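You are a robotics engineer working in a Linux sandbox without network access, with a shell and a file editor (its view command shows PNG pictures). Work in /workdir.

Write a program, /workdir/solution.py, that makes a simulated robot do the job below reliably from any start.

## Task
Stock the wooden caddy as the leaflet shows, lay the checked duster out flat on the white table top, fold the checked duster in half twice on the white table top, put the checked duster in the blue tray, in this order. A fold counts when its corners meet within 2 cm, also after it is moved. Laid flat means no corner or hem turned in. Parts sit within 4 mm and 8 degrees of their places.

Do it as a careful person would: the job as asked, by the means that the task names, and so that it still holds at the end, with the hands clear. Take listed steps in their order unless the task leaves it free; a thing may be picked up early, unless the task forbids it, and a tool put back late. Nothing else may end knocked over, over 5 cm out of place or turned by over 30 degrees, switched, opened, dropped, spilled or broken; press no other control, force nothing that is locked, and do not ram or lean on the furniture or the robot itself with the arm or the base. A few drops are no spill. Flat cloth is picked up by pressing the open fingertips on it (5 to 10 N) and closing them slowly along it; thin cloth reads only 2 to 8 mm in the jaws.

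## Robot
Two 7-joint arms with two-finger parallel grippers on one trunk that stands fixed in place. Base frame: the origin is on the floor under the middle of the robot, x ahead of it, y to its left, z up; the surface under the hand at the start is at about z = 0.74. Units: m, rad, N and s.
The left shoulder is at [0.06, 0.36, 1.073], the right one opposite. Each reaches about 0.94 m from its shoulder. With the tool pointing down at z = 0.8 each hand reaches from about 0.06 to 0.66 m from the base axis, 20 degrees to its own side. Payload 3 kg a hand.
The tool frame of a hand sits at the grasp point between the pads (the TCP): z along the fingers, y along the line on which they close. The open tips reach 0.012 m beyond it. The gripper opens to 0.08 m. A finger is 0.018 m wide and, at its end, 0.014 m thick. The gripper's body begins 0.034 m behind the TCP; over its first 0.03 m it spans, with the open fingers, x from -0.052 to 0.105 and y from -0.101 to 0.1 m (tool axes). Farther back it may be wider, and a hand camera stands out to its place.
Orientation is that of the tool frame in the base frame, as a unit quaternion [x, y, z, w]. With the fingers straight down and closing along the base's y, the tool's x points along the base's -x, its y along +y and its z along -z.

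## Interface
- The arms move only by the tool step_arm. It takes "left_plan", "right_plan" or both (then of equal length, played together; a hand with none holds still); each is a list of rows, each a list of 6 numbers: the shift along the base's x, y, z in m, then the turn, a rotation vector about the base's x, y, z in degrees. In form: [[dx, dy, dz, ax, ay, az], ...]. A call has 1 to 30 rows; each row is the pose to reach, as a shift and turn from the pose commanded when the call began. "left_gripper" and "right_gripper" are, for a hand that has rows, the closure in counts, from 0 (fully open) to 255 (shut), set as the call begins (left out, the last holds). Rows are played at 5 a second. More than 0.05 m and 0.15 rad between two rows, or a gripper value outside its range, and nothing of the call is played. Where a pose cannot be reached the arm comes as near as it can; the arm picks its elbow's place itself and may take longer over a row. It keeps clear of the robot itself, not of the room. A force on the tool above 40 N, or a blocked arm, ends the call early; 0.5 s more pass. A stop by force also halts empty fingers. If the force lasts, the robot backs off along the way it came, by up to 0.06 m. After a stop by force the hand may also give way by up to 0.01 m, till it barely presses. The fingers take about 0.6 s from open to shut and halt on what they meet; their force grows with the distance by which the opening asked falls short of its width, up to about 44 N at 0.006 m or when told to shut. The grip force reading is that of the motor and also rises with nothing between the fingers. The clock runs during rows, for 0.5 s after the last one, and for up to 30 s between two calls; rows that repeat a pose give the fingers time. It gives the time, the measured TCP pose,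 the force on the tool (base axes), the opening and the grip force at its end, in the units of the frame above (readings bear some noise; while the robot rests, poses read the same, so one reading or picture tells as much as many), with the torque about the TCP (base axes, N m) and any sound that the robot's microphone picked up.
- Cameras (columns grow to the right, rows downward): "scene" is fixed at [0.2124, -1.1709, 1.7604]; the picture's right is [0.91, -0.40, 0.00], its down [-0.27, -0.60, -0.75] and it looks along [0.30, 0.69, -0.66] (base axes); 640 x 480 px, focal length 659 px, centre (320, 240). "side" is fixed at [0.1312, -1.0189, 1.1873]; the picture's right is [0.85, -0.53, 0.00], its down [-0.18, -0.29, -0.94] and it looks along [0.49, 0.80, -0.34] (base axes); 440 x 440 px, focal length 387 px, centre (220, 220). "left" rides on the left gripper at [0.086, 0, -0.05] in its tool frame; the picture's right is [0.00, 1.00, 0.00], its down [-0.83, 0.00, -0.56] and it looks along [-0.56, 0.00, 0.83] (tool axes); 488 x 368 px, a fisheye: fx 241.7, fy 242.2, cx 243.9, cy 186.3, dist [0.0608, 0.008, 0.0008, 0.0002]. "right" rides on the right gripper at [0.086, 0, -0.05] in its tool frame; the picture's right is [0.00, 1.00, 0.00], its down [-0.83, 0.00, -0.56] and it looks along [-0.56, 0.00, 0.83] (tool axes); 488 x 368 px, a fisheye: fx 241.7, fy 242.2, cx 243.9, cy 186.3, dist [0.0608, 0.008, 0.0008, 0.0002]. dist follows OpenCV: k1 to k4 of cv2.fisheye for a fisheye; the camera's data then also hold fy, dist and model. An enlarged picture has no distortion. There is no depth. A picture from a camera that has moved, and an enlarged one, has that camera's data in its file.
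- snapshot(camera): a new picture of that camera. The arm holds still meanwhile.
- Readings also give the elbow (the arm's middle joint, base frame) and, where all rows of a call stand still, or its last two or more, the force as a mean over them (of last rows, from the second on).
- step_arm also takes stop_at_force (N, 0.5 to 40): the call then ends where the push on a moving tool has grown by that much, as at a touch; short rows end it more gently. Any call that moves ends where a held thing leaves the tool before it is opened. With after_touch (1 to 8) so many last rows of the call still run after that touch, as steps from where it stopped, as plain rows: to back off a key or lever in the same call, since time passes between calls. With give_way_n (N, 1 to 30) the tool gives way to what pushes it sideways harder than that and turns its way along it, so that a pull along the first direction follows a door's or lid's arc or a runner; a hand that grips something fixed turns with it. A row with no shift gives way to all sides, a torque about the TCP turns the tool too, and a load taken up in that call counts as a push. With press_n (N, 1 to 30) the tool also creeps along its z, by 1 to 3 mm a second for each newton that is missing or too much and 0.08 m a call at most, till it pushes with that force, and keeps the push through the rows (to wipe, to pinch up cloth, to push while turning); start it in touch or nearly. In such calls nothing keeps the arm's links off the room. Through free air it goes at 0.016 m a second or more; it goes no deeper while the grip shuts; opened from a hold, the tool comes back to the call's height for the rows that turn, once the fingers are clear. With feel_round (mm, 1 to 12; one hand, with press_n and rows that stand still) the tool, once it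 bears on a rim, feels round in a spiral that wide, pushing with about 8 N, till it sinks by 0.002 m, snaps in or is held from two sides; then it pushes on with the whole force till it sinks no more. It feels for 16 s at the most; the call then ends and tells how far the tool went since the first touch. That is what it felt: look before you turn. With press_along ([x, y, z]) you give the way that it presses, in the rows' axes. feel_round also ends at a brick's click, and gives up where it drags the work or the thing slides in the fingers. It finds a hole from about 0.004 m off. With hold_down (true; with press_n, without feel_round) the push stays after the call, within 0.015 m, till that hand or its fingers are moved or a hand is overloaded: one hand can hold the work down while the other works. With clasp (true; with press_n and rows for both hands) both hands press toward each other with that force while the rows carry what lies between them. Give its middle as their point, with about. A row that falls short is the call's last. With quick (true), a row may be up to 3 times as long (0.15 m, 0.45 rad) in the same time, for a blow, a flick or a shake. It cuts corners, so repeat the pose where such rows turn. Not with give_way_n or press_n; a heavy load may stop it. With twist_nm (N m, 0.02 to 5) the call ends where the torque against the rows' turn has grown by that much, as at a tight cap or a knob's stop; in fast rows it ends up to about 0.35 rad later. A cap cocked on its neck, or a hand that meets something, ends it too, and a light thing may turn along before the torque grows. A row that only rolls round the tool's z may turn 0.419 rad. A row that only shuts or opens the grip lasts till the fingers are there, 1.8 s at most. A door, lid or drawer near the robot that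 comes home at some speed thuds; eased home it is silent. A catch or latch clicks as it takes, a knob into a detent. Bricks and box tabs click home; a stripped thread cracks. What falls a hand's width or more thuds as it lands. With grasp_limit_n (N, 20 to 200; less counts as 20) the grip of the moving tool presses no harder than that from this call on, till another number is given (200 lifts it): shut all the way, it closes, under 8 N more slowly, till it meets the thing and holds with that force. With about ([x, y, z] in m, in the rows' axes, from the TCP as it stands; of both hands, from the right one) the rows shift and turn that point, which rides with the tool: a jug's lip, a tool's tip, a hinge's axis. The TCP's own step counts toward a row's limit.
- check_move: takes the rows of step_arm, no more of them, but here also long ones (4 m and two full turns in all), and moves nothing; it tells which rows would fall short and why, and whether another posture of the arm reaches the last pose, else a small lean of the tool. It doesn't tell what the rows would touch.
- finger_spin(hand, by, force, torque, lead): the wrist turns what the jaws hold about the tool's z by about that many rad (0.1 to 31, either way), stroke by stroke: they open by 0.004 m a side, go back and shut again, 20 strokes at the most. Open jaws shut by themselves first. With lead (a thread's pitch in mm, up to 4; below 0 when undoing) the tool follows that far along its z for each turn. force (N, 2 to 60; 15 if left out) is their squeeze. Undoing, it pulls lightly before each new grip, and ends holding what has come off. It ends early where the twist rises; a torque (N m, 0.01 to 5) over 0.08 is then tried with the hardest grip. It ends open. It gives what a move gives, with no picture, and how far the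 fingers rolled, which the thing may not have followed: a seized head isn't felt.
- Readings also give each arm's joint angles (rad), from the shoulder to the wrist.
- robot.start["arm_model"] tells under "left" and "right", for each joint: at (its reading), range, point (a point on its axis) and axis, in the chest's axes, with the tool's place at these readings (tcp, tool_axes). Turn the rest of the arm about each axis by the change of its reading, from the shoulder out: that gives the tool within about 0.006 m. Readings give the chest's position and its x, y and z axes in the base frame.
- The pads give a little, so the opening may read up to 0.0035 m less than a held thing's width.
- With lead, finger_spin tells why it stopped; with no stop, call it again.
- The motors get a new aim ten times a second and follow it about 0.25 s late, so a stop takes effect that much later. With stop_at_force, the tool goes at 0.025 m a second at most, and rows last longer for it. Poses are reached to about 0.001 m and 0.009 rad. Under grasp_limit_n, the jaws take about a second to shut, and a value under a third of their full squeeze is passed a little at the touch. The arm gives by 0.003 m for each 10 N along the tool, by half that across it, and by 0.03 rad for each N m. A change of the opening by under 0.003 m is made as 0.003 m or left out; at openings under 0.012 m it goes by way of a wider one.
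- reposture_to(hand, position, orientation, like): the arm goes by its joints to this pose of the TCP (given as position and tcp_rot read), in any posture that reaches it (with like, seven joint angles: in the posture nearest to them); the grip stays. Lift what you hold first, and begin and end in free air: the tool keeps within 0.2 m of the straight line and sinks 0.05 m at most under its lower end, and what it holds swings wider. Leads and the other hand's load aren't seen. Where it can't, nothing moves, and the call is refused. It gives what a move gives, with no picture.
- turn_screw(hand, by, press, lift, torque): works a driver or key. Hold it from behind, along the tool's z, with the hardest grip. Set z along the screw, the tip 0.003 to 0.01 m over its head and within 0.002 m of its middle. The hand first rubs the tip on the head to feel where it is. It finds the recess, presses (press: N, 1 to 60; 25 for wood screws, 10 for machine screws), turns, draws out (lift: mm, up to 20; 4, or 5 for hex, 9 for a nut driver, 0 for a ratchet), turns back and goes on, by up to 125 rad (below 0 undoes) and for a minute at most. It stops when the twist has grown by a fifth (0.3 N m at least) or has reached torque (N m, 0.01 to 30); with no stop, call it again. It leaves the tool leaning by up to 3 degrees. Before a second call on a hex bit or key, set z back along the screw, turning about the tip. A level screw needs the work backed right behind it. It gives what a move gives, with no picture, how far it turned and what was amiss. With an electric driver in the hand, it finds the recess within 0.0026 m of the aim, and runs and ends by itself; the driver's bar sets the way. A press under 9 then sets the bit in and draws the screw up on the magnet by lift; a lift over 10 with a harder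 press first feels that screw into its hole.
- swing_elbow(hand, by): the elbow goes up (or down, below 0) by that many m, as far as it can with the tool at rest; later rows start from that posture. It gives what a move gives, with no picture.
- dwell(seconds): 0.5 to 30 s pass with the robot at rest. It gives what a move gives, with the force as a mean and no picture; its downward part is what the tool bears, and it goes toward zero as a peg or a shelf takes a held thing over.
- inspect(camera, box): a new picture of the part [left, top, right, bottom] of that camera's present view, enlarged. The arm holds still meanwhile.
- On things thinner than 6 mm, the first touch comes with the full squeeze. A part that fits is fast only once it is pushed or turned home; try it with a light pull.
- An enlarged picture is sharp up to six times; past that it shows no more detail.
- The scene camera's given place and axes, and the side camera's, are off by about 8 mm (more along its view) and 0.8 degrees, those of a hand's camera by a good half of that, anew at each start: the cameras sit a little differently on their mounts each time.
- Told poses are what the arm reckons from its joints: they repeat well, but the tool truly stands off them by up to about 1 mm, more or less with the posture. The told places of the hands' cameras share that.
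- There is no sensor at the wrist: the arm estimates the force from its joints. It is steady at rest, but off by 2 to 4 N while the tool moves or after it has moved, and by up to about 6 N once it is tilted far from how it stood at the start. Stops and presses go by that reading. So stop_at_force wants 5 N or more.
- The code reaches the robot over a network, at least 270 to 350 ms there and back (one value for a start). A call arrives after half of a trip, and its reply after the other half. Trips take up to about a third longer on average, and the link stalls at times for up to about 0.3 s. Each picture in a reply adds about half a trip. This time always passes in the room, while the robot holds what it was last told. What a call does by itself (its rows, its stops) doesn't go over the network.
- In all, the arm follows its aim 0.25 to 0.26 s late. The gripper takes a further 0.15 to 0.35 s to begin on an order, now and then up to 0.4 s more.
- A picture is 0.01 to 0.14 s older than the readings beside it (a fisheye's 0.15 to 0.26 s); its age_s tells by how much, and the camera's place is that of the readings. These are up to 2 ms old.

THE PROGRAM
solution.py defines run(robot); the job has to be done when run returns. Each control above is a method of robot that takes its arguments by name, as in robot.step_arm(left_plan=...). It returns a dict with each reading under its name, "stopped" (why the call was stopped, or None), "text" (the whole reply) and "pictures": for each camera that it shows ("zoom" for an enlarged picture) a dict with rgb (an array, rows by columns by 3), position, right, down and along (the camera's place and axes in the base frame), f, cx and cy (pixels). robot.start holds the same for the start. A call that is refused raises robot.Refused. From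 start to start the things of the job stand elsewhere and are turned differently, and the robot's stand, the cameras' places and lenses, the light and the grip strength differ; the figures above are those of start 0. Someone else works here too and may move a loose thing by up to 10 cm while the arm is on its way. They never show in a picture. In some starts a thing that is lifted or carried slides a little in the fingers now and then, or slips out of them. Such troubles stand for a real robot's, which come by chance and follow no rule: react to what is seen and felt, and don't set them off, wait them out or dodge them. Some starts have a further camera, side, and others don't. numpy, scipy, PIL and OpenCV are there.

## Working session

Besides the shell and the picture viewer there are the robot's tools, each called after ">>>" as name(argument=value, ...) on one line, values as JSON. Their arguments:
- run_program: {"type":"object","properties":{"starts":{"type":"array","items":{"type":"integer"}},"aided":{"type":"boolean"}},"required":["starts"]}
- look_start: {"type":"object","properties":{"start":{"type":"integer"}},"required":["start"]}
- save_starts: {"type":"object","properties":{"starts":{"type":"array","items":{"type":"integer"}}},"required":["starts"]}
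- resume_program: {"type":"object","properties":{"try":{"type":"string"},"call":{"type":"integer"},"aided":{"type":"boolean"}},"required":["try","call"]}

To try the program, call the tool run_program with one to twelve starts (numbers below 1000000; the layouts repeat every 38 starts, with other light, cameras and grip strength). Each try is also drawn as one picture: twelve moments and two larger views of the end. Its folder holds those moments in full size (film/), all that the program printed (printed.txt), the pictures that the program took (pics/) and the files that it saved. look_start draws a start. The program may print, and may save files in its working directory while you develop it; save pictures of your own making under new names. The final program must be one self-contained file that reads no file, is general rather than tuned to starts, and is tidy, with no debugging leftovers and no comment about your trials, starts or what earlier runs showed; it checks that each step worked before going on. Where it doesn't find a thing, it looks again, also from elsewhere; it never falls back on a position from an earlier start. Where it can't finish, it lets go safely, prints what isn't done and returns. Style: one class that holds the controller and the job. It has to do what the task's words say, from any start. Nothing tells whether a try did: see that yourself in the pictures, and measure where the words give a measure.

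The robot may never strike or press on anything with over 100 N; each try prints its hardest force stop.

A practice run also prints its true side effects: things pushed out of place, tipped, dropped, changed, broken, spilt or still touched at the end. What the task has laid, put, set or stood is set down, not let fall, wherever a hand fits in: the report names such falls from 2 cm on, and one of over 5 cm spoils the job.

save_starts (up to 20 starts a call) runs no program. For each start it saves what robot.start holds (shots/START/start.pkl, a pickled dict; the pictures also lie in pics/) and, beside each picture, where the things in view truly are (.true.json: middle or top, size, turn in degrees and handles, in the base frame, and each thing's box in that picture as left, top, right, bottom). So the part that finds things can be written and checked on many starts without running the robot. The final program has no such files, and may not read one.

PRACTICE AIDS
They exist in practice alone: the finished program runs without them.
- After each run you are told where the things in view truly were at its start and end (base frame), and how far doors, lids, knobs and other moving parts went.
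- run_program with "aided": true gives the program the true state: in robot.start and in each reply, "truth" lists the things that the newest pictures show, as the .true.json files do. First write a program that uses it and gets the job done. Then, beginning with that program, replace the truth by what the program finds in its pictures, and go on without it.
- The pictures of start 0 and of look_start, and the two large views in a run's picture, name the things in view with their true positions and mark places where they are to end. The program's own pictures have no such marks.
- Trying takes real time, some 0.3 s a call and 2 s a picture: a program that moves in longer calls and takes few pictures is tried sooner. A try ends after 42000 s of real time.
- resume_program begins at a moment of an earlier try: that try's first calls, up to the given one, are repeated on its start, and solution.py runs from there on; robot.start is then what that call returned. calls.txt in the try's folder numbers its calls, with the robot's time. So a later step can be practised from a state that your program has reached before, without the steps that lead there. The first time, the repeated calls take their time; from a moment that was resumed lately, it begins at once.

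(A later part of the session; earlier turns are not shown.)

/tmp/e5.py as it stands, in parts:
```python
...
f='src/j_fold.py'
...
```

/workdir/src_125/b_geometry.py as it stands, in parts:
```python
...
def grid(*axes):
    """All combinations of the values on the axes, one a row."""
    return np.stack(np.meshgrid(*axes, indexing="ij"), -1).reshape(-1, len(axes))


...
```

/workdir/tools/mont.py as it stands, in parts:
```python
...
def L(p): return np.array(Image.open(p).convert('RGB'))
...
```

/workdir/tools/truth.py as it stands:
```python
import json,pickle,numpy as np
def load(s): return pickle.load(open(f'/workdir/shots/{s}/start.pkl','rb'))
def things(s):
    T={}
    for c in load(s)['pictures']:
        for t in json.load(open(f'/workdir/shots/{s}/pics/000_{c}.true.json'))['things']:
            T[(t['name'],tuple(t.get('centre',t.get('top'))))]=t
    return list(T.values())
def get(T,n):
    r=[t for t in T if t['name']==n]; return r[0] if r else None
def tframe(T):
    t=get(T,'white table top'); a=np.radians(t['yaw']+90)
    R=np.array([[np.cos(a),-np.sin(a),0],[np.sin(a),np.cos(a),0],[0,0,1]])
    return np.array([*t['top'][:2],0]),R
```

View /workdir/runs/125_start347/film.png

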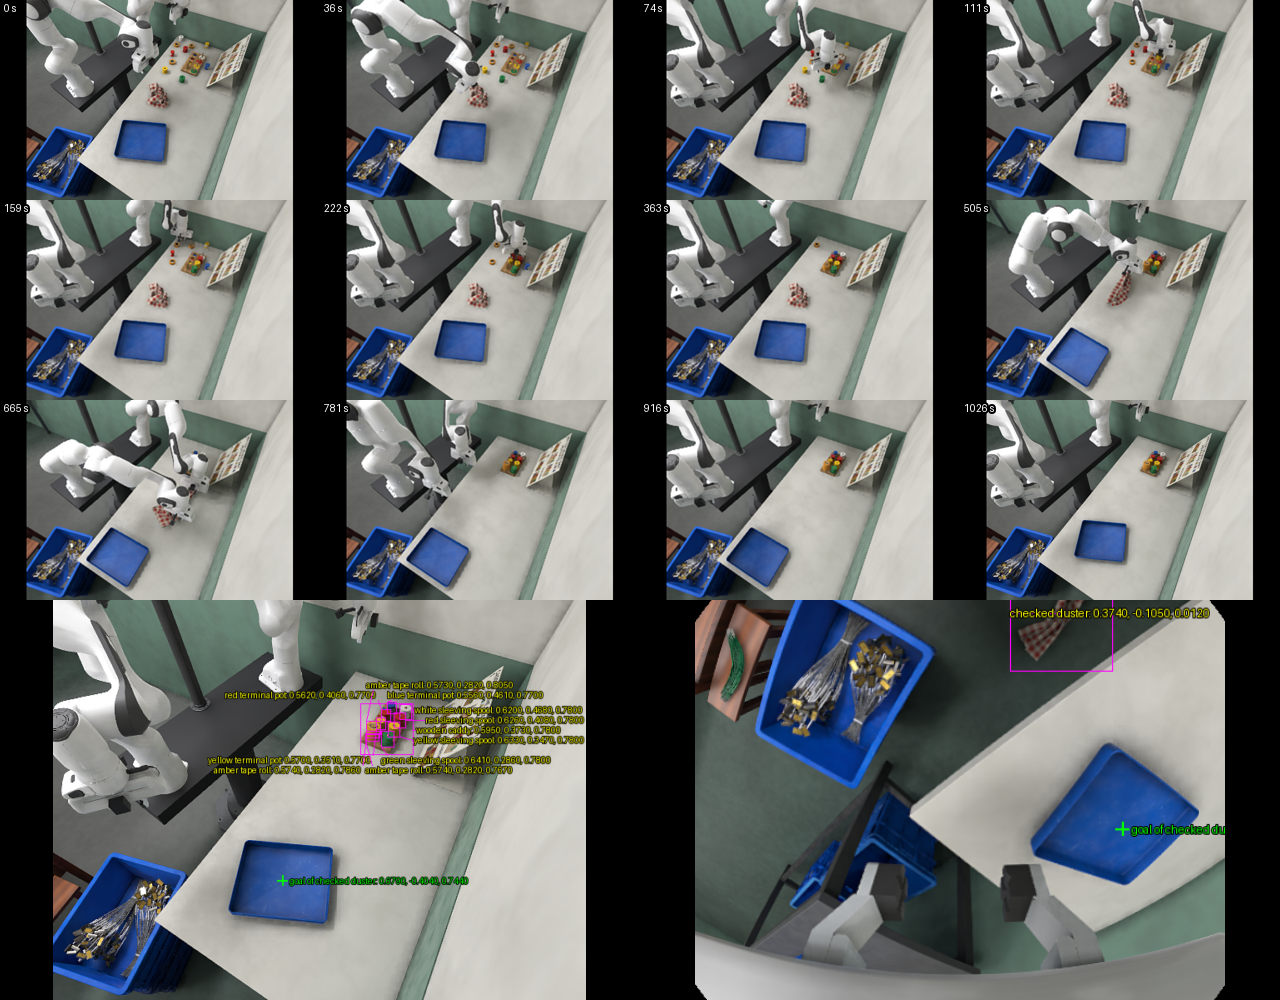

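```bash
cd /workdir && cat src/h_cloth.py src/i_flat.py
```

```text
    # ------------------------------------------------------------ handling cloth

    def free_room(self, points, overhang=0.0):
        """How far points lie from the things on the table and from its edge, which they may pass by overhang."""
        raster = level_grid(self.table, 0.85, 0.005, TABLE_Z)[..., :2]
        things = [block(self.tray, TRAY_HALF, TABLE_Z), *self.obstacles()]
        room = np.min([(TABLE_HALF + overhang - np.abs(to_local(self.table, raster))).min(-1),
                       *(side_gap(thing, raster) for thing in things)], 0)
        cells = np.moveaxis((points - raster[0, 0]) / 0.005, -1, 0)[::-1]
        return ndimage.map_coordinates(room, cells, order=1, cval=-1)

    def work_spot(self, left=0.0, clear=0.42):
        """The middle of the room for the duster: before the robot or to the left of that, but clear of the caddy."""
        along = min(to_local(self.table, [0.55, left])[1], to_local(self.table, self.caddy)[1] - clear)
        return to_base(self.table, [-0.18, along])

    def reaching(self, hand, position, yaw, lean):
        """A tool pose that leans toward yaw by lean, tilted outward or inward as far as the arm needs."""
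        shoulder = self.arms[hand]["points"][0]
        for tilt in np.arange(0.0, 0.9, 0.06) * np.sign(length(position[:2] - shoulder[:2]) - 0.45):
            pose = tool_pose(position, yaw, lean * heading(yaw) + tilt * unit(position[:2] - shoulder[:2]))
            hub, fingers = transform(pose, [0, 0, -0.207]) - shoulder, pose[:3, 2]
            if 0.23 < length(hub - 0.088 * unit(hub - fingers * (hub @ fingers))) < 0.695:
                break
        return pose

    def plan_pinches(self, tracks, opening, leaning=np.inf, pressed=(0,)):
        """Plan for hands to come down on the first place of their tracks, follow them and rise from the last.

        A track's rows are x, y, yaw and z; the jaws close across the yaw. A hand may lean in the first rows.
        In the pressed rows its fingertips are level, and its arm is stretched far enough to press gently.
        """
        choices = {}
        for hand, track in tracks.items():
            if pressed and length(track[0, :2] - self.shoulder(hand)) < PRESS_REACH:
                return None
            choices[hand] = []
            for flip, lean in grid([0.0, np.pi], [0.0, 0.2, -0.2, 0.4, -0.4, 0.6]):
                path = [self.reaching(hand, row[[0, 1, 3]], row[2] + flip, lean * (k < leaning))
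                        for k, row in enumerate(track)]
                path = [shifted(pose, 0.035 * abs(pose[2, 1])) for pose in path]
                for k in pressed:
                    path[k] = tool_pose(track[k, [0, 1, 3]], track[k, 2] + flip, lean * heading(track[k, 2] + flip))
                choices[hand].append((2 * abs(lean) + 20 * abs(path[0][2, 1]),
                                      [shifted(path[0], HOVER), *path, shifted(path[-1], HOVER)]))
        return self.plan(choices, opening, 0.005)

    def follow(self, plan, first, last, step, **options):
        """Take the hands through a stretch of their planned paths."""
        return self.move({hand: way["path"][first:last] for hand, way in plan.items()}, step, **options)

    def nudge(self, shifts, step=0.01, **options):
        """Shift hands, each by its own level vector and, if a third number is given, upward."""
        return self.move({hand: [shifted(self.aim[hand], sum(shift[2:]), shift)] for hand, shift in shifts.items()},
                         step, **options)

    def bear_down(self, hands):
        """Feel gently for the cloth and press the fingertips on it. Returns whether all hands found it.

        Fingers chatter where they press hard on thin cloth, and jam on the bare table, so they keep just off that.
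        """
        shifts = {}
        for hand in hands:
            self.nudge({hand: (0, 0, -0.012)}, 0.0015, stop_at_force=5)
            thickness = tip_height(self.pose(hand), self.opening(hand) / 2) - TABLE_Z
            shifts[hand] = (0, 0, 0.0008 if thickness < 0.0007 else -min(0.0008 + 0.35 * thickness, 0.003))
        self.nudge(shifts, settle=2, stop_at_force=40)
        if max(shifts.values())[2] > 0: print("Trouble bare")  # dev
        return all(up < 0 for _, _, up in shifts.values())

    def ease_off(self, hands):
        """Take the push off the fingertips."""
        self.nudge(dict.fromkeys(hands, (0, 0, 0.009)), 0.02, settle=2)
        self.aim.update({hand: self.pose(hand) for hand in hands})

    def slide(self, plan, opening):
        """Press the fingertips on the duster and slide it as planned, or as far as it goes easily. Gives its turn."""
        self.come_down(plan, opening)
        if self.bear_down(plan):
            self.move({hand: [shifted(pose, self.aim[hand][2, 3] - pose[2, 3]) for pose in way["path"][2:-1]]
                       for hand, way in plan.items()}, 0.005, stop_at_force=25)
            if self.readings["stopped"]: print("Trouble slide stopped")  # dev
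        self.ease_off(plan)
        self.withdraw(plan)
        return next(turn_between(way["path"][1], self.aim[hand])[2] for hand, way in plan.items())

    def come_down(self, plan, opening):
        """Bring the open fingers down to the first place of a plan."""
        self.take_up(plan)
        self.move({hand: [way["path"][0], *(shifted(way["path"][1], up) for up in (0.014, 0.005, 0.0))]
                   for hand, way in plan.items()}, 0.025, opening=opening)

    def take_hold(self, plan, opening):
        """Come down round a rigid thing as planned and shut the jaws on it. Tells whether they got there."""
        self.take_up(plan)
        self.move({hand: [way["path"][0], shifted(way["path"][1], 0.03)] for hand, way in plan.items()},
                  opening=opening)
        if self.follow(plan, 1, 2, 0.005, stop_at_force=8):
            return False
        self.set_jaws(plan, 0.0, grasp_limit_n=200)
        return True

    def pinch(self, plan, opening):
        """Pinch up cloth where a plan comes down. A hand that misses it tries once more, with its jaws wider."""
        self.come_down(plan, opening)
        self.gather(plan)
        for hand in plan:
            if self.opening(hand) < THINNEST:
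                print("Trouble repinch")  # dev
                self.set_jaws([hand], WIDE_SPAN)
                self.gather([hand])
        self.check_hold(plan)

    def gather(self, hands):
        """Press the open fingertips on the cloth just under them and shut them along it."""
        self.bear_down(hands)
        if self.set_jaws(hands, 0.0, grasp_limit_n=200, stop_at_force=30):
            self.set_jaws(hands, 0.0)
        self.ease_off(hands)

    def check_hold(self, hands):
        """Make sure that hands have cloth in their jaws."""
        if min(map(self.opening, hands)) < THINNEST:
            raise RuntimeError("it is not in the fingers")

    def withdraw(self, hands):
        """Raise hands off the cloth, and a little apart if they are two."""
        middle = np.mean([self.aim[hand][:2, 3] for hand in hands], 0)
        self.move({hand: [shifted(self.aim[hand], 0.7 * HOVER),
                          shifted(self.aim[hand], HOVER, 0.025 * unit(self.aim[hand][:2, 3] - middle))]
                   for hand in hands}, 0.025, exact=False)

    def let_go(self, hands, opening):
        """Open the jaws and rise."""
        self.set_jaws(hands, opening)
        self.move({hand: [shifted(self.aim[hand], HOVER)] for hand in hands}, 0.025, exact=False)

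    def put_down(self):
        """After a mishap, bring what the hands still hold well over the table, lower it and let go."""
        hands = [hand for hand in HANDS
                 if self.opening(hand) < 0.02 or self.aim[hand][2, 3] < CARRY_Z or len(self.load[hand])]
        if any(THINNEST < self.opening(hand) < 0.02 or len(self.load[hand]) for hand in hands):
            for up, aside in ((0.0, 0.0), (0.06, 0.0), (0.0, 0.1), (0.0, -0.1)):
                spots = np.array([self.aim[hand][:3, 3] for hand in hands])
                inward = max(0.2 - TABLE_HALF[0] - to_local(self.table, spots)[:, 0].max(), 0)
                with suppress(RuntimeError):
                    self.nudge(dict.fromkeys(hands, (0, 0, max(PINCH_Z + 0.01 - spots[:, 2].min(), 0))), exact=False)
                    self.nudge(dict.fromkeys(hands, to_base([0, 0, self.table[2]], [inward, aside, up])), 0.025)
                    break
            spots = np.array([self.aim[hand][:3, 3] for hand in hands])
            low = PINCH_Z + 0.03 if self.free_room(spots[:, :2], 0.2).min() > 0.1 else CARRY_Z
            with suppress(RuntimeError):
                self.nudge(dict.fromkeys(hands, (0, 0, min(low - spots[:, 2].min(), 0))), 0.025)
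        for hand in hands:
            with suppress(RuntimeError):
                self.let_go([hand], TIP_SPAN)

    def lay_track(self, hold, end, hang, kind, heights):
        """Rows of x, y, yaw and z along which cloth is lifted at hold and drawn out flat to end.

        Either its tail is set on the table, or all of it is lowered before the table and drawn "in" over the edge.
        heights tell how far it rises straight up, how high it is drawn along and how high that ends.
        """
        rise, low, last = heights
        if kind == "in":
            edge = to_local(self.table, end)[0] + TABLE_HALF[0]
            slope = [(edge + 0.05, hang + 0.015), (edge + 0.05, low + 0.02), (edge, low), (0.05, low)]
        else:
            landed = (hang - 0.065, hang - 0.035) if kind == "out" else (0.6 * hang + 0.7 * DRAG, 0.7 * hang)
            slope = [(hang + DRAG, hang + 0.015), landed, (0.13, 0.11), (0.06, 0.05)]
        way = to_base(end, [-slope[0][0], 0.0, end[2]]) - hold
        aloft = hold + way * [[0.0, 0.0, 0.0], [0.25, 0.25, 0.6], [0.6, 0.6, 1.0]]
        rows = [[*place, PINCH_Z + up + 0.015] for place, up in zip(aloft, (rise, (rise + 2 * hang) / 3, hang))]
        slope += [(0.005, low), (0.0, last)]
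        return np.array(rows + [[*to_base(end, [-back, 0.0, end[2]]), PINCH_Z + up] for back, up in slope])

    def lay_ends(self, grip, hang, width, kind, goal):
        """The places to which a grip may draw cloth, and how ill each suits for room, reach and its goal.

        It is drawn "in" over the table's edge, "out" till its leading hem has passed the edge, or just "on" the table.
        """
        depth, spares, yaws = {"in": (hang + EDGE_GAP, np.arange(-0.03, 0.14, 0.01), [0]),
                               "out": (-0.015, np.zeros(1), [180]),
                               "on": (0.04, np.arange(0.0, 0.5, 0.02), range(-180, 180, 10))}[kind]
        ends = self.on_table(depth + spares - TABLE_HALF[0], np.arange(-0.6, 0.6, 0.02), np.radians(yaws))
        cloth = grid(np.linspace(-hang - DRAG - 0.1 * (kind == "out"), 0.03, 8), np.linspace(-0.5, 0.5, 7) * width)
        room = self.free_room(to_base(ends[:, None], cloth), kind != "on").reshape(-1, 8, 7)
        costs = 2 * np.exp(-room[:, 1:].min((1, 2)) / 0.025) + 3 * length(to_base(ends, [-0.45 * hang, 0.0]) - goal)
        spares = to_local(self.table, ends)[:, 0] + TABLE_HALF[0] - depth
        costs += np.exp(-room.min((1, 2)) / 0.03) * (kind != "in")
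        costs += np.maximum(5 * spares, -15 * spares) * (kind != "on")
        for (hand, pinch), (back, least, most) in itertools.product(grip.items(), (
                (0.0, 0.25, 0.815), (hang - INSET, 0.42, 0.9), (hang + DRAG, 0.25, 0.9))):
            arm = to_base(ends, pinch[:2] - [back, 0]) - self.shoulder(hand)
            costs += 30 * ((length(arm) - 0.7).clip(0) ** 2 + (least - length(arm)).clip(0) + (length(arm) > most))
            if len(grip) == 2:
                askew = wrap(ends[:, 2] + bearing(pinch[:2]) - bearing(arm))
                costs += 100 * (0.12 + 0.2 * back - SIDE[hand] * 2 * length(pinch[:2]) * askew).clip(0) ** 2
        return ends, costs

    def plan_lay(self, grips, hang, width, opening, heights, goal=None):
        """Plan to lift cloth and draw it out flat where there is most room. Gives the cost, the plan and its end.

        grips are the (hold, grip, kinds) to choose from: the hold (x, y, yaw, z) faces the way the cloth is to be
        drawn, the grip gives each hand's pinch (x, y, yaw) in its frame, and kinds tells what each kind of lay costs.
        """
        options = []
        for hold, grip, kinds in grips:
            start = self.plan_pinches(tracks_of(grip, hold[None]), opening)
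            for kind in kinds if start else ():
                ends, costs = self.lay_ends(grip, hang, width, kind, self.work_spot() if goal is None else goal)
                facing = bearing(grip["left"][:2]) - np.pi / 2 if len(grip) == 2 else -hold[2]
                turns = wrap(ends[:, 2] + facing) - wrap(hold[2] + facing)
                costs += kinds[kind] + 0.15 * np.abs(turns) + self.cost_of(start)
                for _ in range(6 if kind == "on" else 3):
                    best = costs.argmin()
                    end = np.r_[ends[best, :2], hold[2] + turns[best]]
                    tracks = tracks_of(grip, np.vstack([hold, self.lay_track(hold[:3], end, hang, kind, heights)]))
                    options += [(costs[best], end, tracks, np.inf, kind), (costs[best] + 2, end, tracks, 3, kind)]
                    costs[length(ends[:, :2] - ends[best, :2]) + 0.15 * np.abs(turns - turns[best]) < 0.055] = np.inf
        for cost, end, tracks, leaning, kind in sorted(options, key=lambda option: option[0])[:20]:
            plan = cost < 25 and self.plan_pinches(tracks, opening, leaning)
            if plan:
                print("  lay", round(cost, 2), *tracks, end, kind, leaning, round(self.cost_of(plan), 1))  # dev
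                return cost, plan, end
        raise RuntimeError("the hands cannot lay it out")

    # ------------------------------------------------------------ laying the duster flat

    def trail(self, tips, span):
        """Lift the duster by one tip (or, at need, its middle), so that it untwists, and trail it out on the table."""
        places = [(to_base(tip[:3], [-0.04, 0.0, tip[2]]), 0.7 * rank) for rank, tip in enumerate(tips[:3])]
        grips = [(np.array([*place, PINCH_Z + 0.01]), {hand: np.zeros(3)}, {"on": cost})
                 for place, cost in (*places, ([*self.duster, np.pi / 2], 8.0)) for hand in HANDS]
        _, plan, end = self.plan_lay(grips, LONGEST_HANG, 0.14, span, (LONGEST_HANG, 0.05, 0.02))
        print("  act tr")  # dev
        self.pinch(plan, span)
        self.follow(plan, 2, 6, 0.03, settle=6)
        self.follow(plan, 6, -1, 0.025)
        self.duster = to_base(end, [-0.2, 0.0])
        self.let_go(plan, TIP_SPAN)

    def plan_spread(self, hold, span):
        """Plan to lay the duster out from a hold. A whole hem is let go beyond the edge, where it cannot turn in."""
        grips = []
        for way, back in itertools.product((1, -1), (False, True)):
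            place, grip = self.ridge_grip(*hold.spots[::way])
            if back:
                place[2], grip = wrap(place[2] + np.pi), {hand: -pinch for hand, pinch in grip.items()}
            grips.append((place, grip, {"out": 0.0, "in": 5.0, "on": 7.0} if hold.opened else {"in": 0.0, "on": 2.0}))
        width = max(length(hold.spots[0] - hold.spots[1]) + 2 * INSET, 2 * DUSTER_HALF[1])
        return self.plan_lay(grips, hold.hang, width, span, (0.08, 0.04, 0.012))

    def pull_taut(self, plan, station, end):
        """Draw the hands apart till the cloth between them is taut, and widen the rest of their plan to match."""
        across = unit(self.aim["left"][:2, 3] - self.aim["right"][:2, 3])
        shifts = {}
        for hand in HANDS:
            arm = self.aim[hand][:2, 3] - self.shoulder(hand)
            shifts[hand] = 0.06 * SIDE[hand] * across
            shifts[hand] *= length(arm + shifts[hand]) < max(0.72, length(arm) + 0.005)
        if self.nudge(shifts, 0.005, stop_at_force=5):
            self.nudge({hand: -0.006 * SIDE[hand] * across for hand in HANDS})
        self.check_hold(HANDS)
        print("  taut %.3f" % length(self.aim["left"][:2, 3] - self.aim["right"][:2, 3]))  # dev
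        balls, choices = self.gripper_balls(TIP_SPAN), []
        for shift in to_base([0.0, 0.0, end[2]], grid([0.0, 0.03], np.arange(-0.08, 0.09, 0.02))):
            paths = {hand: [shifted(pose, 0.0, (self.aim[hand] - way["path"][station])[:2, 3] + shift)
                            for pose in way["path"]] for hand, way in plan.items()}
            centres = np.array([transform(pose, balls[:, :3]) for path in paths.values() for pose in path[station:]])
            able = all(self.can_follow(hand, path[station + 1:-1]) for hand, path in paths.items())
            room = min((gap(self.obstacles(), centres) - balls[:, 3]).min(), 0.01)
            choices.append((room + 0.015 * able - 0.01 * length(shift), paths))
        for hand, path in max(choices, key=lambda choice: choice[0])[1].items():
            plan[hand]["path"] = path

    def spread(self, hold, plan, end, span):
        """Lift the duster with both hands as planned, pull it taut between them and draw it out on the table."""
        print("  act %s%.1f" % ("W" if hold.opened else "H", hold.merit), end)  # dev
        self.pinch(plan, span)
        self.follow(plan, 2, 6, 0.03, settle=2)
        self.pull_taut(plan, 5, end)
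        self.note_hang()  # dev
        self.follow(plan, 6, -3, 0.025)
        self.follow(plan, -3, -1, 0.01)
        self.duster = to_base(end, [-hold.hang / 2, 0.0])
        self.let_go(plan, TIP_SPAN)

    def plan_slide(self, outline):
        """If the duster hangs open over the table's edge, a plan to press on its far corners and slide it in."""
        depths, widths = (to_local(self.table, outline) + [TABLE_HALF[0], 0.0]).T
        across = widths[depths > 0.6 * depths.max()]
        if depths.min() > 0.006 or depths.max() < 0.13 or np.ptp(across) < 0.29:
            return None
        for back in (0.06, 0.04, 0.1, 0.14):
            tracks, full = {}, 2 * DUSTER_HALF[int(np.ptp(across) > 0.36)]
            for hand, side in SIDE.items():
                along = (across.min() + across.max()) / 2 + side * max(np.ptp(across) / 2 - 0.05, 0.115)
                depth = depths[np.abs(widths - along) < 0.01].max()
                shift = np.clip(full + EDGE_GAP - depth, 0.02, 0.13)
                start = [depth - back - TABLE_HALF[0], along, self.table[2]]
                rows = np.array([[0.0, 0.0, 0.0], [shift, 0.003 * side, 0.0]]) + start
                tracks[hand] = np.c_[to_base(self.table, rows), [PINCH_Z + 0.008] * 2]
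            inset = min(length(outline - track[0, :2]).min() for track in tracks.values())
            plan = inset > 0.025 and self.plan_pinches(tracks, SLIDE_SPAN, pressed=(0, 1))
            if plan and self.free_room(outline + shift * heading(self.table[2]), 1).min() > 0.005:
                return plan
        return None

    def open_up(self, outline, marks, held, stuck, misses, chance):
        """Lift the duster and lay it down more open. What hung free the last time is better than the spots held.

        If that left it stuck, it is best taken crosswise now. After misses the jaws open wider, a little aside.
        chance tells how much of the choice is left to the dice.
        """
        def doubt(spots):
            alike = (unit(spots[0] - spots[-1]) @ unit(held[0] - held[-1])) ** 2 if held and stuck else 0.0
            again = sum(length(spots - spot).min() < 0.07 for spot in held)
            return again ** 2 + 6 * alike + chance * self.dice.random()

        best, most, span = None, 0.3, RETRY_SPANS[misses % len(RETRY_SPANS)]
        aside = self.dice.uniform(-0.006, 0.006, (2, 2)) * min(misses, 2)
        holds = [hold._replace(merit=hold.merit - 0.16 * (doubt(hold.spots) - chance / 2), spots=hold.spots + aside)
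                 for hold in holds_of(self.duster_view, outline, marks, self.table) if not self.folded]
        print("  holds", *["%.2f%s" % (hold.merit, "W" * int(hold.opened)) for hold in holds])  # dev
        for hold in sorted(holds, key=lambda hold: -hold.merit):
            if hold.merit > most + 0.1:
                with suppress(RuntimeError):
                    cost, *how = self.plan_spread(hold, span)
                    if hold.merit - 0.08 * cost > most:
                        best, most = (hold, *how), hold.merit - 0.08 * cost
        if best is not None:
            self.spread(*best, span)
        else:
            tips = sorted(tips_of(outline),
                          key=lambda tip: tip[3] + doubt(tip[None, :2]) - 10 * length(tip[:2] - self.duster))
            self.trail(tips, FULL_OPEN if self.folded else span)
        self.folded = False

    def lay_flat(self, anew):
        """Open the duster up till it lies flat; if anew, it is laid out at least once."""
        held, misses, slides, share = [], 0, 0, 0.0
        for attempt in range(40):
            outline = self.see_duster()
            marks, inward = hem_marks(self.duster_view, outline), slides < 3 and self.plan_slide(outline)
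            slides = slides + 1 if inward else 0
            if attempt >= anew and not inward and lies_flat(outline, marks, 0.0005 * max(attempt - 8, 0)):
                print("  flat True")  # dev
                return
            try:
                if inward:
                    print("  act sl")  # dev
                    self.slide(inward, SLIDE_SPAN)
                    held = [spot + np.diff(inward["left"]["path"], axis=0)[1, :2, 3] for spot in held]
                else:
                    stuck, share = 0.7 < share_open(outline) < share + 0.03, share_open(outline)
                    self.open_up(outline, marks, held, stuck, misses, 2 * misses + min(0.04 * attempt ** 2, 8))
                    held, misses = [pose[:2, 3] for pose in self.aim.values() if pose[2, 3] < CARRY_Z + HOVER], 0
            except RuntimeError as trouble:
                print(f"Trouble in laying the duster out: {trouble}")
                self.put_down()
                misses += 1
        raise RuntimeError("it would not lie flat")
```

```bash
cd /workdir && awk '$2>655 && $2<800' runs/125_start347/calls.txt | awk '{printf "%s:%s:%s  ",$1,$2,substr($4,1,4)}'; echo; ls runs/125_start347/pics | grep png | awk -F_ '$1>290 && $1<400' | tr '\n' ' '; cat runs/125_start347/pics/$(ls runs/125_start347/pics | grep json | awk -F_ '$1>330' | head -1); tail -8 tools/lib.py; cat tools/mont.py
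```

```text
298:659.3:step  299:660.5:step  300:663.0:step  301:664.7:step  302:666.4:step  303:669.9:repo  304:673.2:repo  305:673.6:snap  306:674.3:insp  307:680.8:repo  308:684.8:repo  309:687.0:step  310:689.4:step  311:691.7:step  312:693.2:step  313:699.1:step  314:700.6:step  315:706.5:step  316:708.0:step  317:709.1:step  318:716.3:step  319:718.9:step  320:720.6:step  321:722.3:step  322:726.0:repo  323:730.1:repo  324:730.5:snap  325:731.4:insp  326:741.3:repo  327:745.9:repo  328:748.0:step  329:750.5:step  330:752.9:step  331:754.4:step  332:760.4:step  333:762.4:step  334:767.7:step  335:769.4:step  336:770.5:step  337:774.8:step  338:777.6:step  339:779.3:step  340:781.1:step  341:784.3:repo  342:787.9:repo  343:788.3:snap  344:791.7:repo  345:792.1:snap  346:795.2:repo  347:795.6:snap  348:799.5:repo  
293_right.png 294_zoom.png 314_right.png 315_zoom.png 335_right.png 336_zoom.png 357_right.png 358_zoom.png 377_right.png 378_zoom.png 398_right.png {"position": [0.4765, -0.0714, 1.2098], "right": [-0.1322, 0.9912, -0.001], "down": [0.9219, 0.1233, 0.3675], "along": [0.3644, 0.0477, -0.93], "f": 241.7, "cx": 243.9, "cy": 186.3, "fy": 242.2, "dist": [0.0608, 0.008, 0.0008, 0.0002], "model": "fisheye", "age_s": 0.187}    if cam in HANDS:
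        told=rigid(np.transpose([p[a] for a in ('right','down','along')]),p['position']); s=j.robot.start; q=s['pictures'][cam]
        t0=rigid(np.transpose([q[a] for a in ('right','down','along')]),q['position']); T=told@np.linalg.inv(t0)@rigid(Rotation.from_quat(s[cam+'_tcp_rot']).as_matrix(),s[cam+'_position'])
        j.readings[cam+'_position']=T[:3,3]; j.readings[cam+'_tcp_rot']=Rotation.from_matrix(T[:3,:3]).as_quat()
        j.readings[cam+'_joint angles']=j.trace(cam,T[None,None],np.zeros(1))[0][0,0]; j.readings[OTHER[cam]+'_joint angles']=j.rest[OTHER[cam]]
    return j.view_of(p,cam)
def run_job(r,name='state'):
    j=fake(int(r.split('start')[-1])%38); d=pickle.load(open(r+'/%s.pkl'%name,'rb')); restore(j,d.get('state',d)); return j
import pickle,numpy as np,cv2,sys
from PIL import Image
def load(s): return pickle.load(open(f'/workdir/shots/{s}/start.pkl','rb'))
def grid(ims,cols,path,labels=None):
    h=max(i.shape[0] for i in ims); w=max(i.shape[1] for i in ims)
    rows=(len(ims)+cols-1)//cols
    out=np.zeros((rows*h,cols*w,3),np.uint8)
    for k,i in enumerate(ims):
        i=np.ascontiguousarray(i)
        if i.ndim==2: i=np.dstack([i]*3)
        i=i.astype(np.uint8).copy()
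        if labels: cv2.putText(i,str(labels[k]),(4,16),0,0.55,(255,0,255),2)
        out[k//cols*h:k//cols*h+i.shape[0],k%cols*w:k%cols*w+i.shape[1]]=i
    Image.fromarray(out).save(path)
def L(p): return np.array(Image.open(p).convert('RGB'))
import json
def cam(path):
    c=json.load(open(path[:-4]+'.json'))
    c={k:(np.array(v) if isinstance(v,list) else v) for k,v in c.items()}; c['rgb']=L(path); return c
```

```bash
cd /workdir/tools && python3 - <<'EOF'
from mont import *
import glob
r='../runs/125_start347/pics/'
fs=[r+f for f in ('335_right.png','357_right.png','377_right.png','378_zoom.png','398_right.png')]+glob.glob('../runs/125_start347/film/09_*')
grid([cv2.resize(L(f),(560,420)) for f in fs],3,'../view/a.png',[f.split('/')[-1] for f in fs])
EOF
cd ..; sed -n '/^def share_open/,/^def lies_flat/p' src/b_geometry.py; cat src/g_look.py
```

```text
def share_open(outline):
    """The share of the whole duster that an outline takes in."""
    return cv2.contourArea(np.float32(outline)) / np.prod(2 * DUSTER_HALF)


def holds_of(view, outline, marks, table):
    """Ways to take cloth with two hands, so that it hangs more open: by a hem, the longer the better, or by tips."""
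    holds, share = [], share_open(outline)
    opened = share > 0.7 and within(table, TABLE_HALF + 0.002, outline).mean() > 0.9
    corners = corners_of(outline, DUSTER_HALF) if opened and share > 0.85 else rectangle(DUSTER_HALF)
    if opened and share > 0.96 * min(share_open(corners), 1):
        tucks = (length(outline - corners[:, None]).min(1) - 0.007).clip(0, 0.015)
        spots = corners + INSET * sum(unit(np.roll(corners, way, 0) - corners) for way in (1, -1))
        holds += [Hold(3 * share - 0.2 * (k % 2) + 70 * tucks[[k, k - 3]].sum(), spots[[k, k - 3]],
                       0.265 + 0.1 * (k % 2), True) for k in range(4)]
    for points, square in hems_of(outline, marks):
        run = length(np.diff(points[::5], axis=0)).sum() + 0.014
        overhangs = ~within(table, TABLE_HALF - 0.008, points[[0, -1]])
        whole = np.abs(run - 2 * DUSTER_HALF).min() < 0.018 or overhangs.sum() == 1
        square = square | (overhangs > overhangs[::-1])
        merit, square = 0.3 + 2.5 * run + 0.6 * square.sum() + 0.5 * whole, square & (whole or not square.all())
        spare = length(points[0] - points[-1]) - NARROWEST - INSET * square.sum()
        insets = np.where(square, INSET, min(spare / max(2 - square.sum(), 1), 0.055))
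        if spare > 0 and insets.min() > 0.006 and not overhangs.all():
            ends = [way[int(inset / 0.002) - 2:][:16] for way, inset in zip((points, points[::-1]), insets)]
            spots = [end[0] + side * INSET * unit(leftward(end[-1] - end[0])) for end, side in zip(ends, (1, -1))]
            hang = np.interp(run, [0.3, 0.33, 0.34, 0.4], [0.365, 0.365, 0.29, 0.265])
            holds.append(Hold(merit, np.array(spots), hang, opened and run > 0.295))
    for pair in itertools.combinations(tips_of(outline), 2):
        spots = np.array([to_base(tip[:3], [-0.04, 0.0]) for tip in pair])
        aside = (outline - pair[0][:2]) @ unit(leftward(pair[1] - pair[0]))
        span, overlap = length(spots[0] - spots[1]), min(aside.max(), -aside.min())
        if span > NARROWEST + overlap:
            weave = max(abs(stripes_along(view, *np.linspace(pair[0][:2], end, 7)[[1, -2]]))
                        for end in pair[1][:2] + np.outer([-0.05, 0.0, 0.05], leftward(pair[1] - pair[0])))
            merit = 1.25 + span - 0.2 * (pair[0][3] + pair[1][3]) - 2.5 * overlap + 0.7 * weave
            holds.append(Hold(merit, spots, np.interp(span, [0.27, 0.3, 0.42], [0.36, 0.28, 0.25]), False))
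    return holds


def sheet_fit(outline, half):
    """The place at which a rectangle of these half sides covers an outline and runs along most of it."""
    def rate(places, step):
        beyond = (np.abs(to_local(places[:, None], outline[::4])) - half).max(-1) / (step + 0.004)
        return np.exp(-beyond ** 2) - (beyond > 1)

    offsets = np.linspace(-0.05, 0.05, 11)
    places = grid(offsets, offsets, np.arange(0, np.pi, 0.05)) + [*(outline.min(0) + outline.max(0)) / 2, 0]
    return best_place(rate, places, 0.01, 0.001, length(half))[0]


def corners_of(outline, half):
    """The corners, anticlockwise, at which the four sides of a sheet meet; its first side spans half[0] twice."""
    outline = hull_line(outline)
    local = to_local(sheet_fit(outline, half), outline)
    local = (local - local.min(0)) / np.ptp(local, axis=0) - 0.5
    sides = [line_through(outline[(local @ way > 0) & (np.abs(local @ leftward(way)) < 0.8 * (local @ way))])
             for way in heading(np.arange(4) * np.pi / 2)]
    return np.array([crossing(sides[k], sides[k - 3]) for k in range(4)])


def lies_flat(outline, marks, slack):

    # ------------------------------------------------------------ seeing the duster

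    def on_fittings(self, view):
        """The pixels of a view that the stocked caddy and the leaflet take up."""
        return covered(view, [hull_of_block(block(self.caddy, BOARD_HALF, POST_Z))]) | self.on_leaflet(view)

    def duster_outline(self, views):
        """The duster's outline (anticlockwise, a point every 2 mm) in views, and whether the last shows it whole."""
        raster = level_grid(self.table, 0.8, 0.002, TABLE_Z + 0.002)
        layers = []
        for view in views:
            layer = sample(view, raster, np.where(self.on_fittings(view), np.float32("nan"), redness(view["image"])))
            layer[unit(view["frame"][:3, 3] - raster)[..., 2] < 0.55] = np.nan
            layers.append(layer - np.nanpercentile(layer[within(self.table, TABLE_HALF, raster) & (layer > -0.1)], 35))
        red = np.fmin.reduce(layers)
        checks = cv2.morphologyEx(np.uint8(red > 0.09), cv2.MORPH_OPEN, disc(1))
        border = largest_patch(checks, 12)
        if len(border[0]) < 130:
            return None, False
        return evenly(raster[border][:, :2], 0.002), not ndimage.maximum_filter(np.isnan(layers[-1]), 11)[border].any()

    @staticmethod
    def sharpen(view, outline):
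        """An outline drawn anew from an enlarged view, in which even the cream checks are warmer than the table."""
        raster = level_grid(outline.mean(0), 0.36, 0.0015, TABLE_Z + 0.002)
        colours = sample(view, raster, cv2.GaussianBlur(view["image"], (0, 0), 1.2))
        red, green, blue = np.moveaxis(np.log(colours + 8), -1, 0)
        inside = cv2.fillPoly(np.zeros(red.shape, np.uint8), [np.int32((outline - raster[0, 0, :2]) / 0.0015)], 1)
        near, tones = cv2.dilate(inside, disc(13)) > 0, np.nan_to_num(np.dstack([red - blue, -green]))
        tones -= np.median(tones[~near & (red > 4.4)], 0)
        bare = np.float32(~near & (np.abs(tones) < [0.08, 0.4]).all(-1))[..., None].repeat(2, -1)
        tones -= cv2.GaussianBlur(tones * bare, (0, 0), 12) / (cv2.GaussianBlur(bare, (0, 0), 12) + 1e-3)
        warmth, shade = np.moveaxis(tones, -1, 0)
        warm = warmth > np.maximum(0.3 * cv2.dilate(warmth, disc(3)), np.maximum(0.35 * shade, 0.035))
        cloth = cv2.morphologyEx(np.uint8(np.where(np.isnan(red), inside, near & warm)), cv2.MORPH_OPEN, disc(1))
        cloth = np.uint8(ndimage.binary_propagation(cloth & inside, mask=cloth))
        return evenly(raster[largest_patch(cloth, 8)][:, :2], 0.002)

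    def see_duster(self, aside=0.0):
        """The duster's outline, seen from above where it last lay or, failing that, sought over the whole table.

        aside turns the camera, for a second opinion.
        """
        views, outline = [], None
        for turn, beyond in ((0.0, 0.04), (0.0, 0.07), (-0.8, 0.04), (0.8, 0.0), (-1.4, 0.07)):
            yaw = self.table[2] + turn + aside
            view = self.look_at(self.duster + beyond * heading(yaw), 0.47, slant=0.15 + 2 * beyond, yaw=yaw)
            views += [] if view is None else [view]
            outline, whole = self.duster_outline(views) if views else (None, False)
            if outline is None:
                outline, whole = self.duster_outline(self.survey(0.05 * turn))[0], False
            if outline is not None:
                self.duster = (outline.min(0) + outline.max(0)) / 2
            if whole:
                reach = length(outline - self.duster).max() + 0.02
                views = [self.enlarge(view, at_height(self.duster, TABLE_Z), reach)]
                outline = self.sharpen(views[0], outline)
                break
        if outline is None:
            raise RuntimeError("the duster was not found")
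        self.note_duster(views, outline)  # dev
        self.duster_view = views[-1]
        return outline
```

View /workdir/view/a.png

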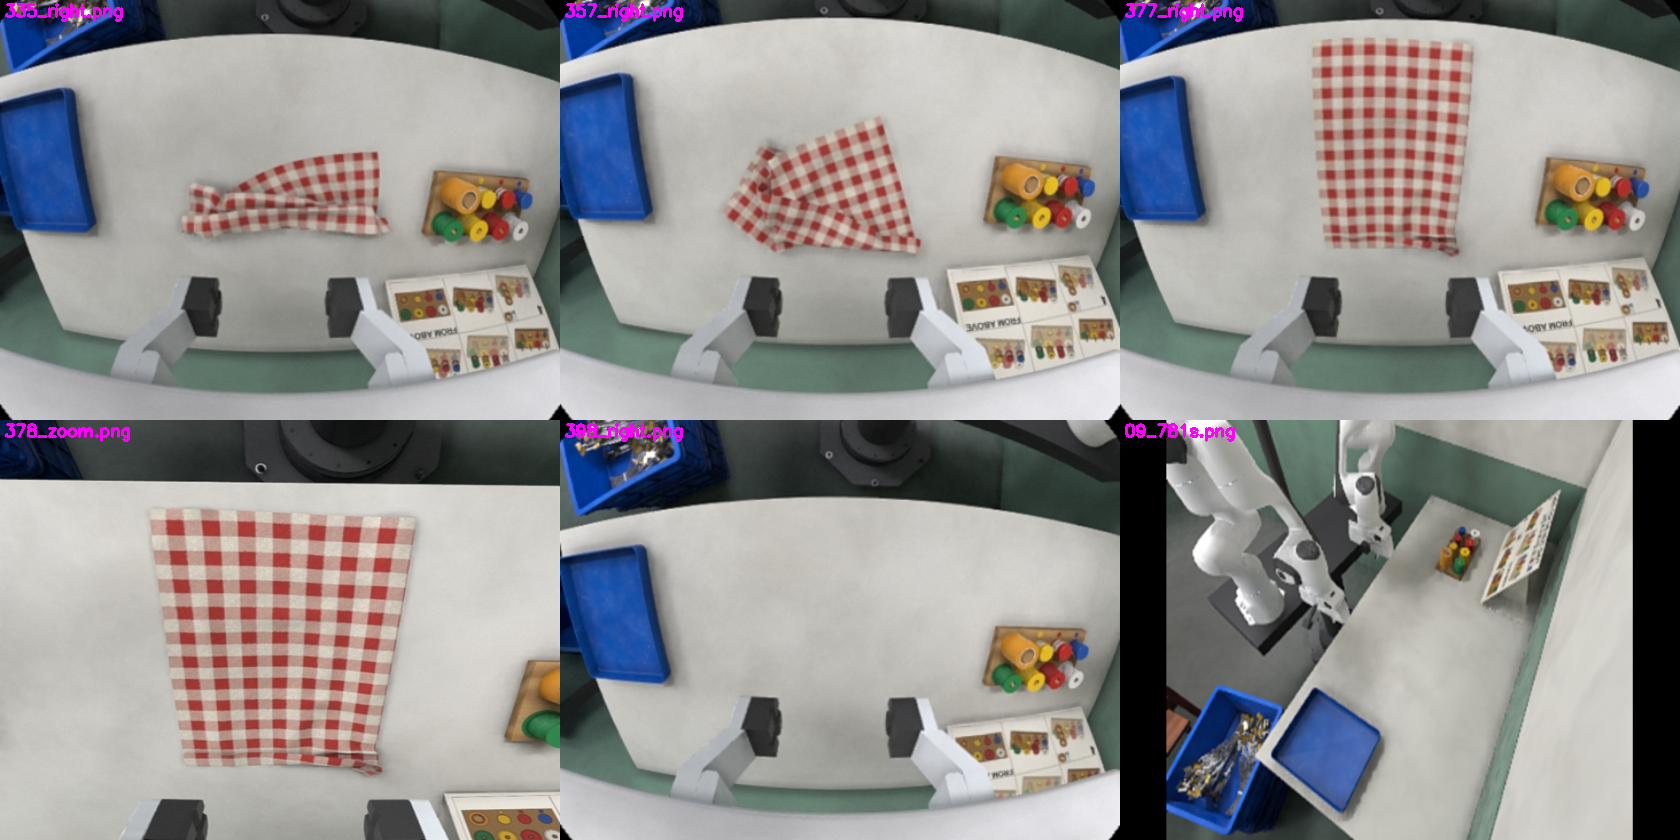

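```bash
cd /workdir/tools && python3 - <<'EOF'
from mont import *
import glob
for s,out in ((342,'a'),(349,'b')):
    fs=sorted(glob.glob('../runs/125_start%d/pics/*_zoom.png'%s),key=lambda f:int(f.split('/')[-1].split('_')[0]))
    print(s,len(fs))
    fs=fs[-18:]
    grid([cv2.resize(L(f),(320,320)) for f in fs],6,'../view/%s.png'%out,[f.split('/')[-1] for f in fs])
EOF
cd ..; sed -n '/^def lies_flat/,$p' src/b_geometry.py
```

```text
342 61
349 177
def lies_flat(outline, marks, slack):
    """Whether an outline is four whole, straight hems with their corners, give or take slack."""
    corners = corners_of(outline, DUSTER_HALF)
    excess = length(corners - np.roll(corners, -1, 0)) - np.tile(2 * DUSTER_HALF, 2)
    ways = outline - along_sides(corners, 14)[:, None]
    misses, marks = length(ways).min(1), marks[length(ways).argmin(1)].reshape(-1, 4)[1:-1]
    print("  lies", np.round(np.r_[excess, misses[:4].max(), misses[4:-4].max()] * 1000), marks.mean(0).round(2))  # dev
    return (np.abs(excess - 0.002).max() < 0.012 + slack and misses.max() < 0.012 + slack / 2
            and (marks.mean(0)[:2] * marks.mean(0)[2:]).max() < 25 * slack - 0.4)


def tracks_of(grip, rows):
    """Each hand's rows of x, y, yaw and z, as a grip (each hand's place in it) goes along rows."""
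    return {hand: np.c_[to_base(rows[:, :3], place[:2]), rows[:, 2] + place[2], rows[:, 3]]
            for hand, place in grip.items()}


def ring_mean(image, inner, outer):
    """At each pixel, the mean of an image between two radii (in pixels)."""
    distance = length(level_grid((0, 0), outer + 1, 1, 0))
    ring = np.clip(np.minimum(outer - distance, distance - inner) + 0.5, 0, 1)
    return cv2.filter2D(image, -1, ring / ring.sum())


def circle(centre, radius, count=40):
    """Points on a level circle."""
    return np.asarray(centre) + at_height(radius * heading(np.linspace(0, 2 * np.pi, count, endpoint=False)), 0.0)


def rim(centre, radius, count=40):
    """Short strokes (pairs of points) along a level circle."""
    points = circle(centre, radius, count)
    return np.stack([points, points + 0.01 * at_height(leftward(points - centre), 0.0)], 1)


def pose_of(part):
    """The pose of a part (or of many), with z along its axis and y level."""
    axis = unit(part.axis)
    across = at_height(leftward(heading(bearing(axis))), 0.0)
    pose = np.tile(np.eye(4), (*axis.shape[:-1], 1, 1))
    pose[..., :3, :] = np.stack([np.cross(across, axis), across, axis, part.spot], -1)
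    return pose


def middle_of(part):
    """The middle of a part."""
    return part.spot + unit(part.axis) * part.shape.height / 2


def flipped(part):
    """A part turned end over end."""
    return part._replace(spot=2 * middle_of(part) - part.spot, axis=-unit(part.axis))


def stands(part):
    """Whether a part stands upright on the table."""
    return bool(part.axis[2] > 0.99 and part.spot[2] < TABLE_Z + 0.002)


def span_of(shape, held):
    """How wide a part with this pose in the tool frame is between the jaws."""
    return shape.height * abs(held[1, 2]) + 2 * shape.radius * length(held[1, :2])


def grips_of(part):
    """Tool poses, in a part's own frame, that hold it by its side, each with its cost."""
    shape, grips = part.shape, []
    if stands(part):
        for lean in (0.0, 0.25, -0.25, 0.38, 0.5, -0.5, 0.62, -0.62, 0.75):
            grips.append((2 * abs(lean), tool_pose([0, 0, shape.grip], 0.0, (lean, 0.0))))
        for lean in np.outer([0.32, 0.44, 0.56, 0.69, 0.8, 0.87], [1, -1]).ravel():
            grips.append((2 + 2 * abs(lean), tool_pose([-0.006 * lean, 0, shape.grip + 0.002], 0.0, (lean, 0.0))))
        return grips
    for lean in np.outer([0.0, 0.3, 0.6, 0.7, 0.8, 1.57, 2.35, 2.45, 2.55], [1, -1]).ravel()[1:]:
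        along = shape.height / 2 + 0.6 * np.cos(lean) * (shape.grip - shape.height / 2)
        cost = abs(abs(lean) - np.arccos(np.clip(part.axis[2], -1, 1)))
        grips.append((cost, tool_pose([0, 0, along], 0.0, (lean, 0.0))))
    return grips


def makeshift_grips(shape):
    """Grips, as grips_of gives them, that will do to move a lying part: slanted, askew or by its ends."""
    above = tool_pose([-0.006, 0, shape.height / 2], 0.0, (np.pi / 2, 0.0))
    return [(3 + 3 * abs(np.sin(2 * skew)) + abs(lean),
             above @ rigid(Rotation.from_euler("ZY", [skew, lean]).as_matrix(), (0, 0, 0)))
            for skew, lean in grid(np.radians(np.arange(0, 360, 22.5)), [0.0, 0.3, 0.55, -0.45])]


def hull_of(part, margin=0.003):
    """Points that span a part (or each of many)."""
    points = np.vstack([circle([0, 0, up + np.sign(up - 0.01) * margin], radius + margin, 24)
                        for radius, up in part.shape.rims])
    pose = pose_of(part)
    return points @ np.swapaxes(pose[..., :3, :3], -1, -2) + pose[..., None, :3, 3]


def block_of(part):
    """A part as an obstacle."""
    rise, level, (_, radius, _, height, *_) = abs(part.axis[2]), length(part.axis[:2]), part.shape
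    return block([*middle_of(part)[:2], bearing(part.axis)], (level * height / 2, (1 - rise) * radius),
                 middle_of(part)[2] + rise * height / 2 + level * radius, rise * radius)


def hull_of_block(obstacle, margin=0.003):
    """Points that span what stands of an obstacle above the table."""
    rounded = circle([0, 0, 0], obstacle[5] + margin, 12)[:, :2]
    outline = to_base(obstacle[:3], np.concatenate(along_sides(rectangle(obstacle[3:5]), 6)[:, None] + rounded))
    return np.vstack([at_height(outline, TABLE_Z), at_height(outline, obstacle[6] + margin)])


def covered(view, hulls):
    """The pixels of a view that convex bodies, each given by points, take up."""
    mask = np.zeros(view["image"].shape[:2], np.uint8)
    for points in hulls:
        pixels = np.clip(np.round(project(view, points)), -5000, 5000).astype(np.int32)
        cv2.fillConvexPoly(mask, cv2.convexHull(pixels), 1)
    return mask > 0


def outline_match(views, silhouettes, parts):
    """Up to 1 for each of many parts: how well its outlines fill the silhouettes of views."""
    total, hulls = np.zeros(len(parts.spot)), hull_of(parts, 0.0)
    for view, layer in zip(views, silhouettes):
        for k, outline in enumerate(np.int32(4 * project(view, hulls) - 6)):
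            mask = cv2.fillConvexPoly(np.zeros(layer.shape, np.uint8), cv2.convexHull(outline), 1, shift=4)
            total[k] += layer[mask > 0].sum()
    return total / max(sum(layer[layer > 0].sum() for layer in silhouettes), 1)


def edge_ways(image):
    """At each pixel, a vector at twice the angle of the edges about it, and as long (up to 1) as they are clear."""
    down, right = np.gradient(cv2.GaussianBlur(np.log(image.mean(-1) + 20), (0, 0), 2))
    down, right = (slope - cv2.GaussianBlur(slope, (0, 0), 6) for slope in (down, right))
    sums = cv2.GaussianBlur(np.dstack([down ** 2 - right ** 2, -2 * down * right, down ** 2 + right ** 2]), (0, 0), 2)
    return np.nan_to_num(sums[..., :2] / (sums[..., 2:] + 2e-5))


def ridge_match(views, ways, spools):
    """Up to 1 for each of many spools: how well its ridges, rims and bore run along the edges of views."""
    strokes = np.vstack([rim([0, 0, up], SPOOL.radius - 0.002, 20) for up in np.linspace(0.003, 0.041, 7)])
    normals = at_height(unit(strokes[:, 0, :2]), 0.0)
    for up, radius in itertools.product((0.0, SPOOL.height), (SPOOL.radius, SPOOL.bore)):
        strokes = np.vstack([strokes, rim([0, 0, up], radius, 20)])
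        normals = np.vstack([normals, np.tile([0.0, 0.0, np.sign(up - 0.01)], (20, 1))])
    pose, total, weight = pose_of(spools), 0.0, 0.0
    strokes = np.einsum("nij,mkj->nmki", pose[:, :3, :3], strokes) + pose[:, None, None, :3, 3]
    normals = np.einsum("nij,mj->nmi", pose[:, :3, :3], normals)
    for view, layer in zip(views, ways):
        facing = np.clip(3 * (unit(view["frame"][:3, 3] - strokes[:, :, 0]) * normals).sum(-1), 0, 1)
        doubled = heading(2 * bearing(np.diff(project(view, strokes), axis=2)[:, :, 0]))
        total += (facing * np.nansum(sample(view, strokes[:, :, 0], layer) * doubled, -1)).sum(1)
        weight += facing.sum(1)
    return total / weight


def best_place(rate, places, step, finest, size):
    """Search from places, about step apart, for the one that rate(places, step) likes best.

    rate gives a row of marks for each place. Gives the place and its marks.
    """
    while True:
        marks = rate(places, step)
        order = np.argsort(-marks.sum(1))
        if step < finest:
            return places[order[0]], marks[order[0]]
        step /= 1.6
        nearby = grid(*[np.linspace(-step, step, 4)] * 3) / [1, 1, size]
        places = (places[order[:16], None] + nearby).reshape(-1, 3)


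def fit_edges(view, strokes, pose, freedom, reaches=(6, 4, 2.5, 2)):
    """Move a body till its edges, given as strokes in its own frame, lie on those of a view.

    freedom tells how far it may shift along and turn about its own axes; reaches are in pixels.
    Gives its pose and the share of the strokes in sight that lie on an edge.
    """
    image, free = view["image"] - 0.55 * view["image"].mean(-1, keepdims=True), np.flatnonzero(freedom)

    def posed(amounts):
        change = np.zeros(6)
        change[free] = amounts * np.asarray(freedom)[free]
        return pose @ rigid(Rotation.from_rotvec(change[3:]).as_matrix(), change[:3])

    def misses(amounts, points, edges, normals):
        return np.r_[((project(view, transform(posed(amounts), points)) - edges) * normals).sum(1), 0.3 * amounts]

    amounts = np.zeros(len(free))
    for reach in reaches:
        pixels, ticks = project(view, transform(posed(amounts), strokes)), np.arange(-reach, reach + 0.1, 0.25)
        normals = unit(leftward(pixels[:, 1] - pixels[:, 0]))
        ahead, behind = (cv2.remap(image, np.float32(pixels[:, :1] + (ticks + way)[:, None] * normals[:, None]),
                                   None, cv2.INTER_LINEAR, borderValue=(np.nan,) * 4) for way in (1.0, -1.0))
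        steps = length(ahead - behind)
        seen, steps = np.isfinite(steps).all(1), np.nan_to_num(steps)
        peaks = ticks[steps.argmax(1)]
        weights = np.maximum(steps - 0.7 * steps.max(1, keepdims=True), 0) * (np.abs(ticks - peaks[:, None]) < 1.6)
        edges = pixels[:, 0] + (weights @ ticks / (weights.sum(1) + 1e-9))[:, None] * normals
        clear = seen & (steps.max(1) > 3.5) & (np.abs(peaks) < reach)
        best = least_squares(misses, amounts, args=(strokes[clear, 0], edges[clear], normals[clear]),
                             loss="cauchy", f_scale=reach / 8, max_nfev=20)
        amounts = best.x
    return posed(amounts), (np.abs(best.fun[:clear.sum()]) < 0.7).sum() / max(seen.sum(), 0.3 * len(strokes))
```

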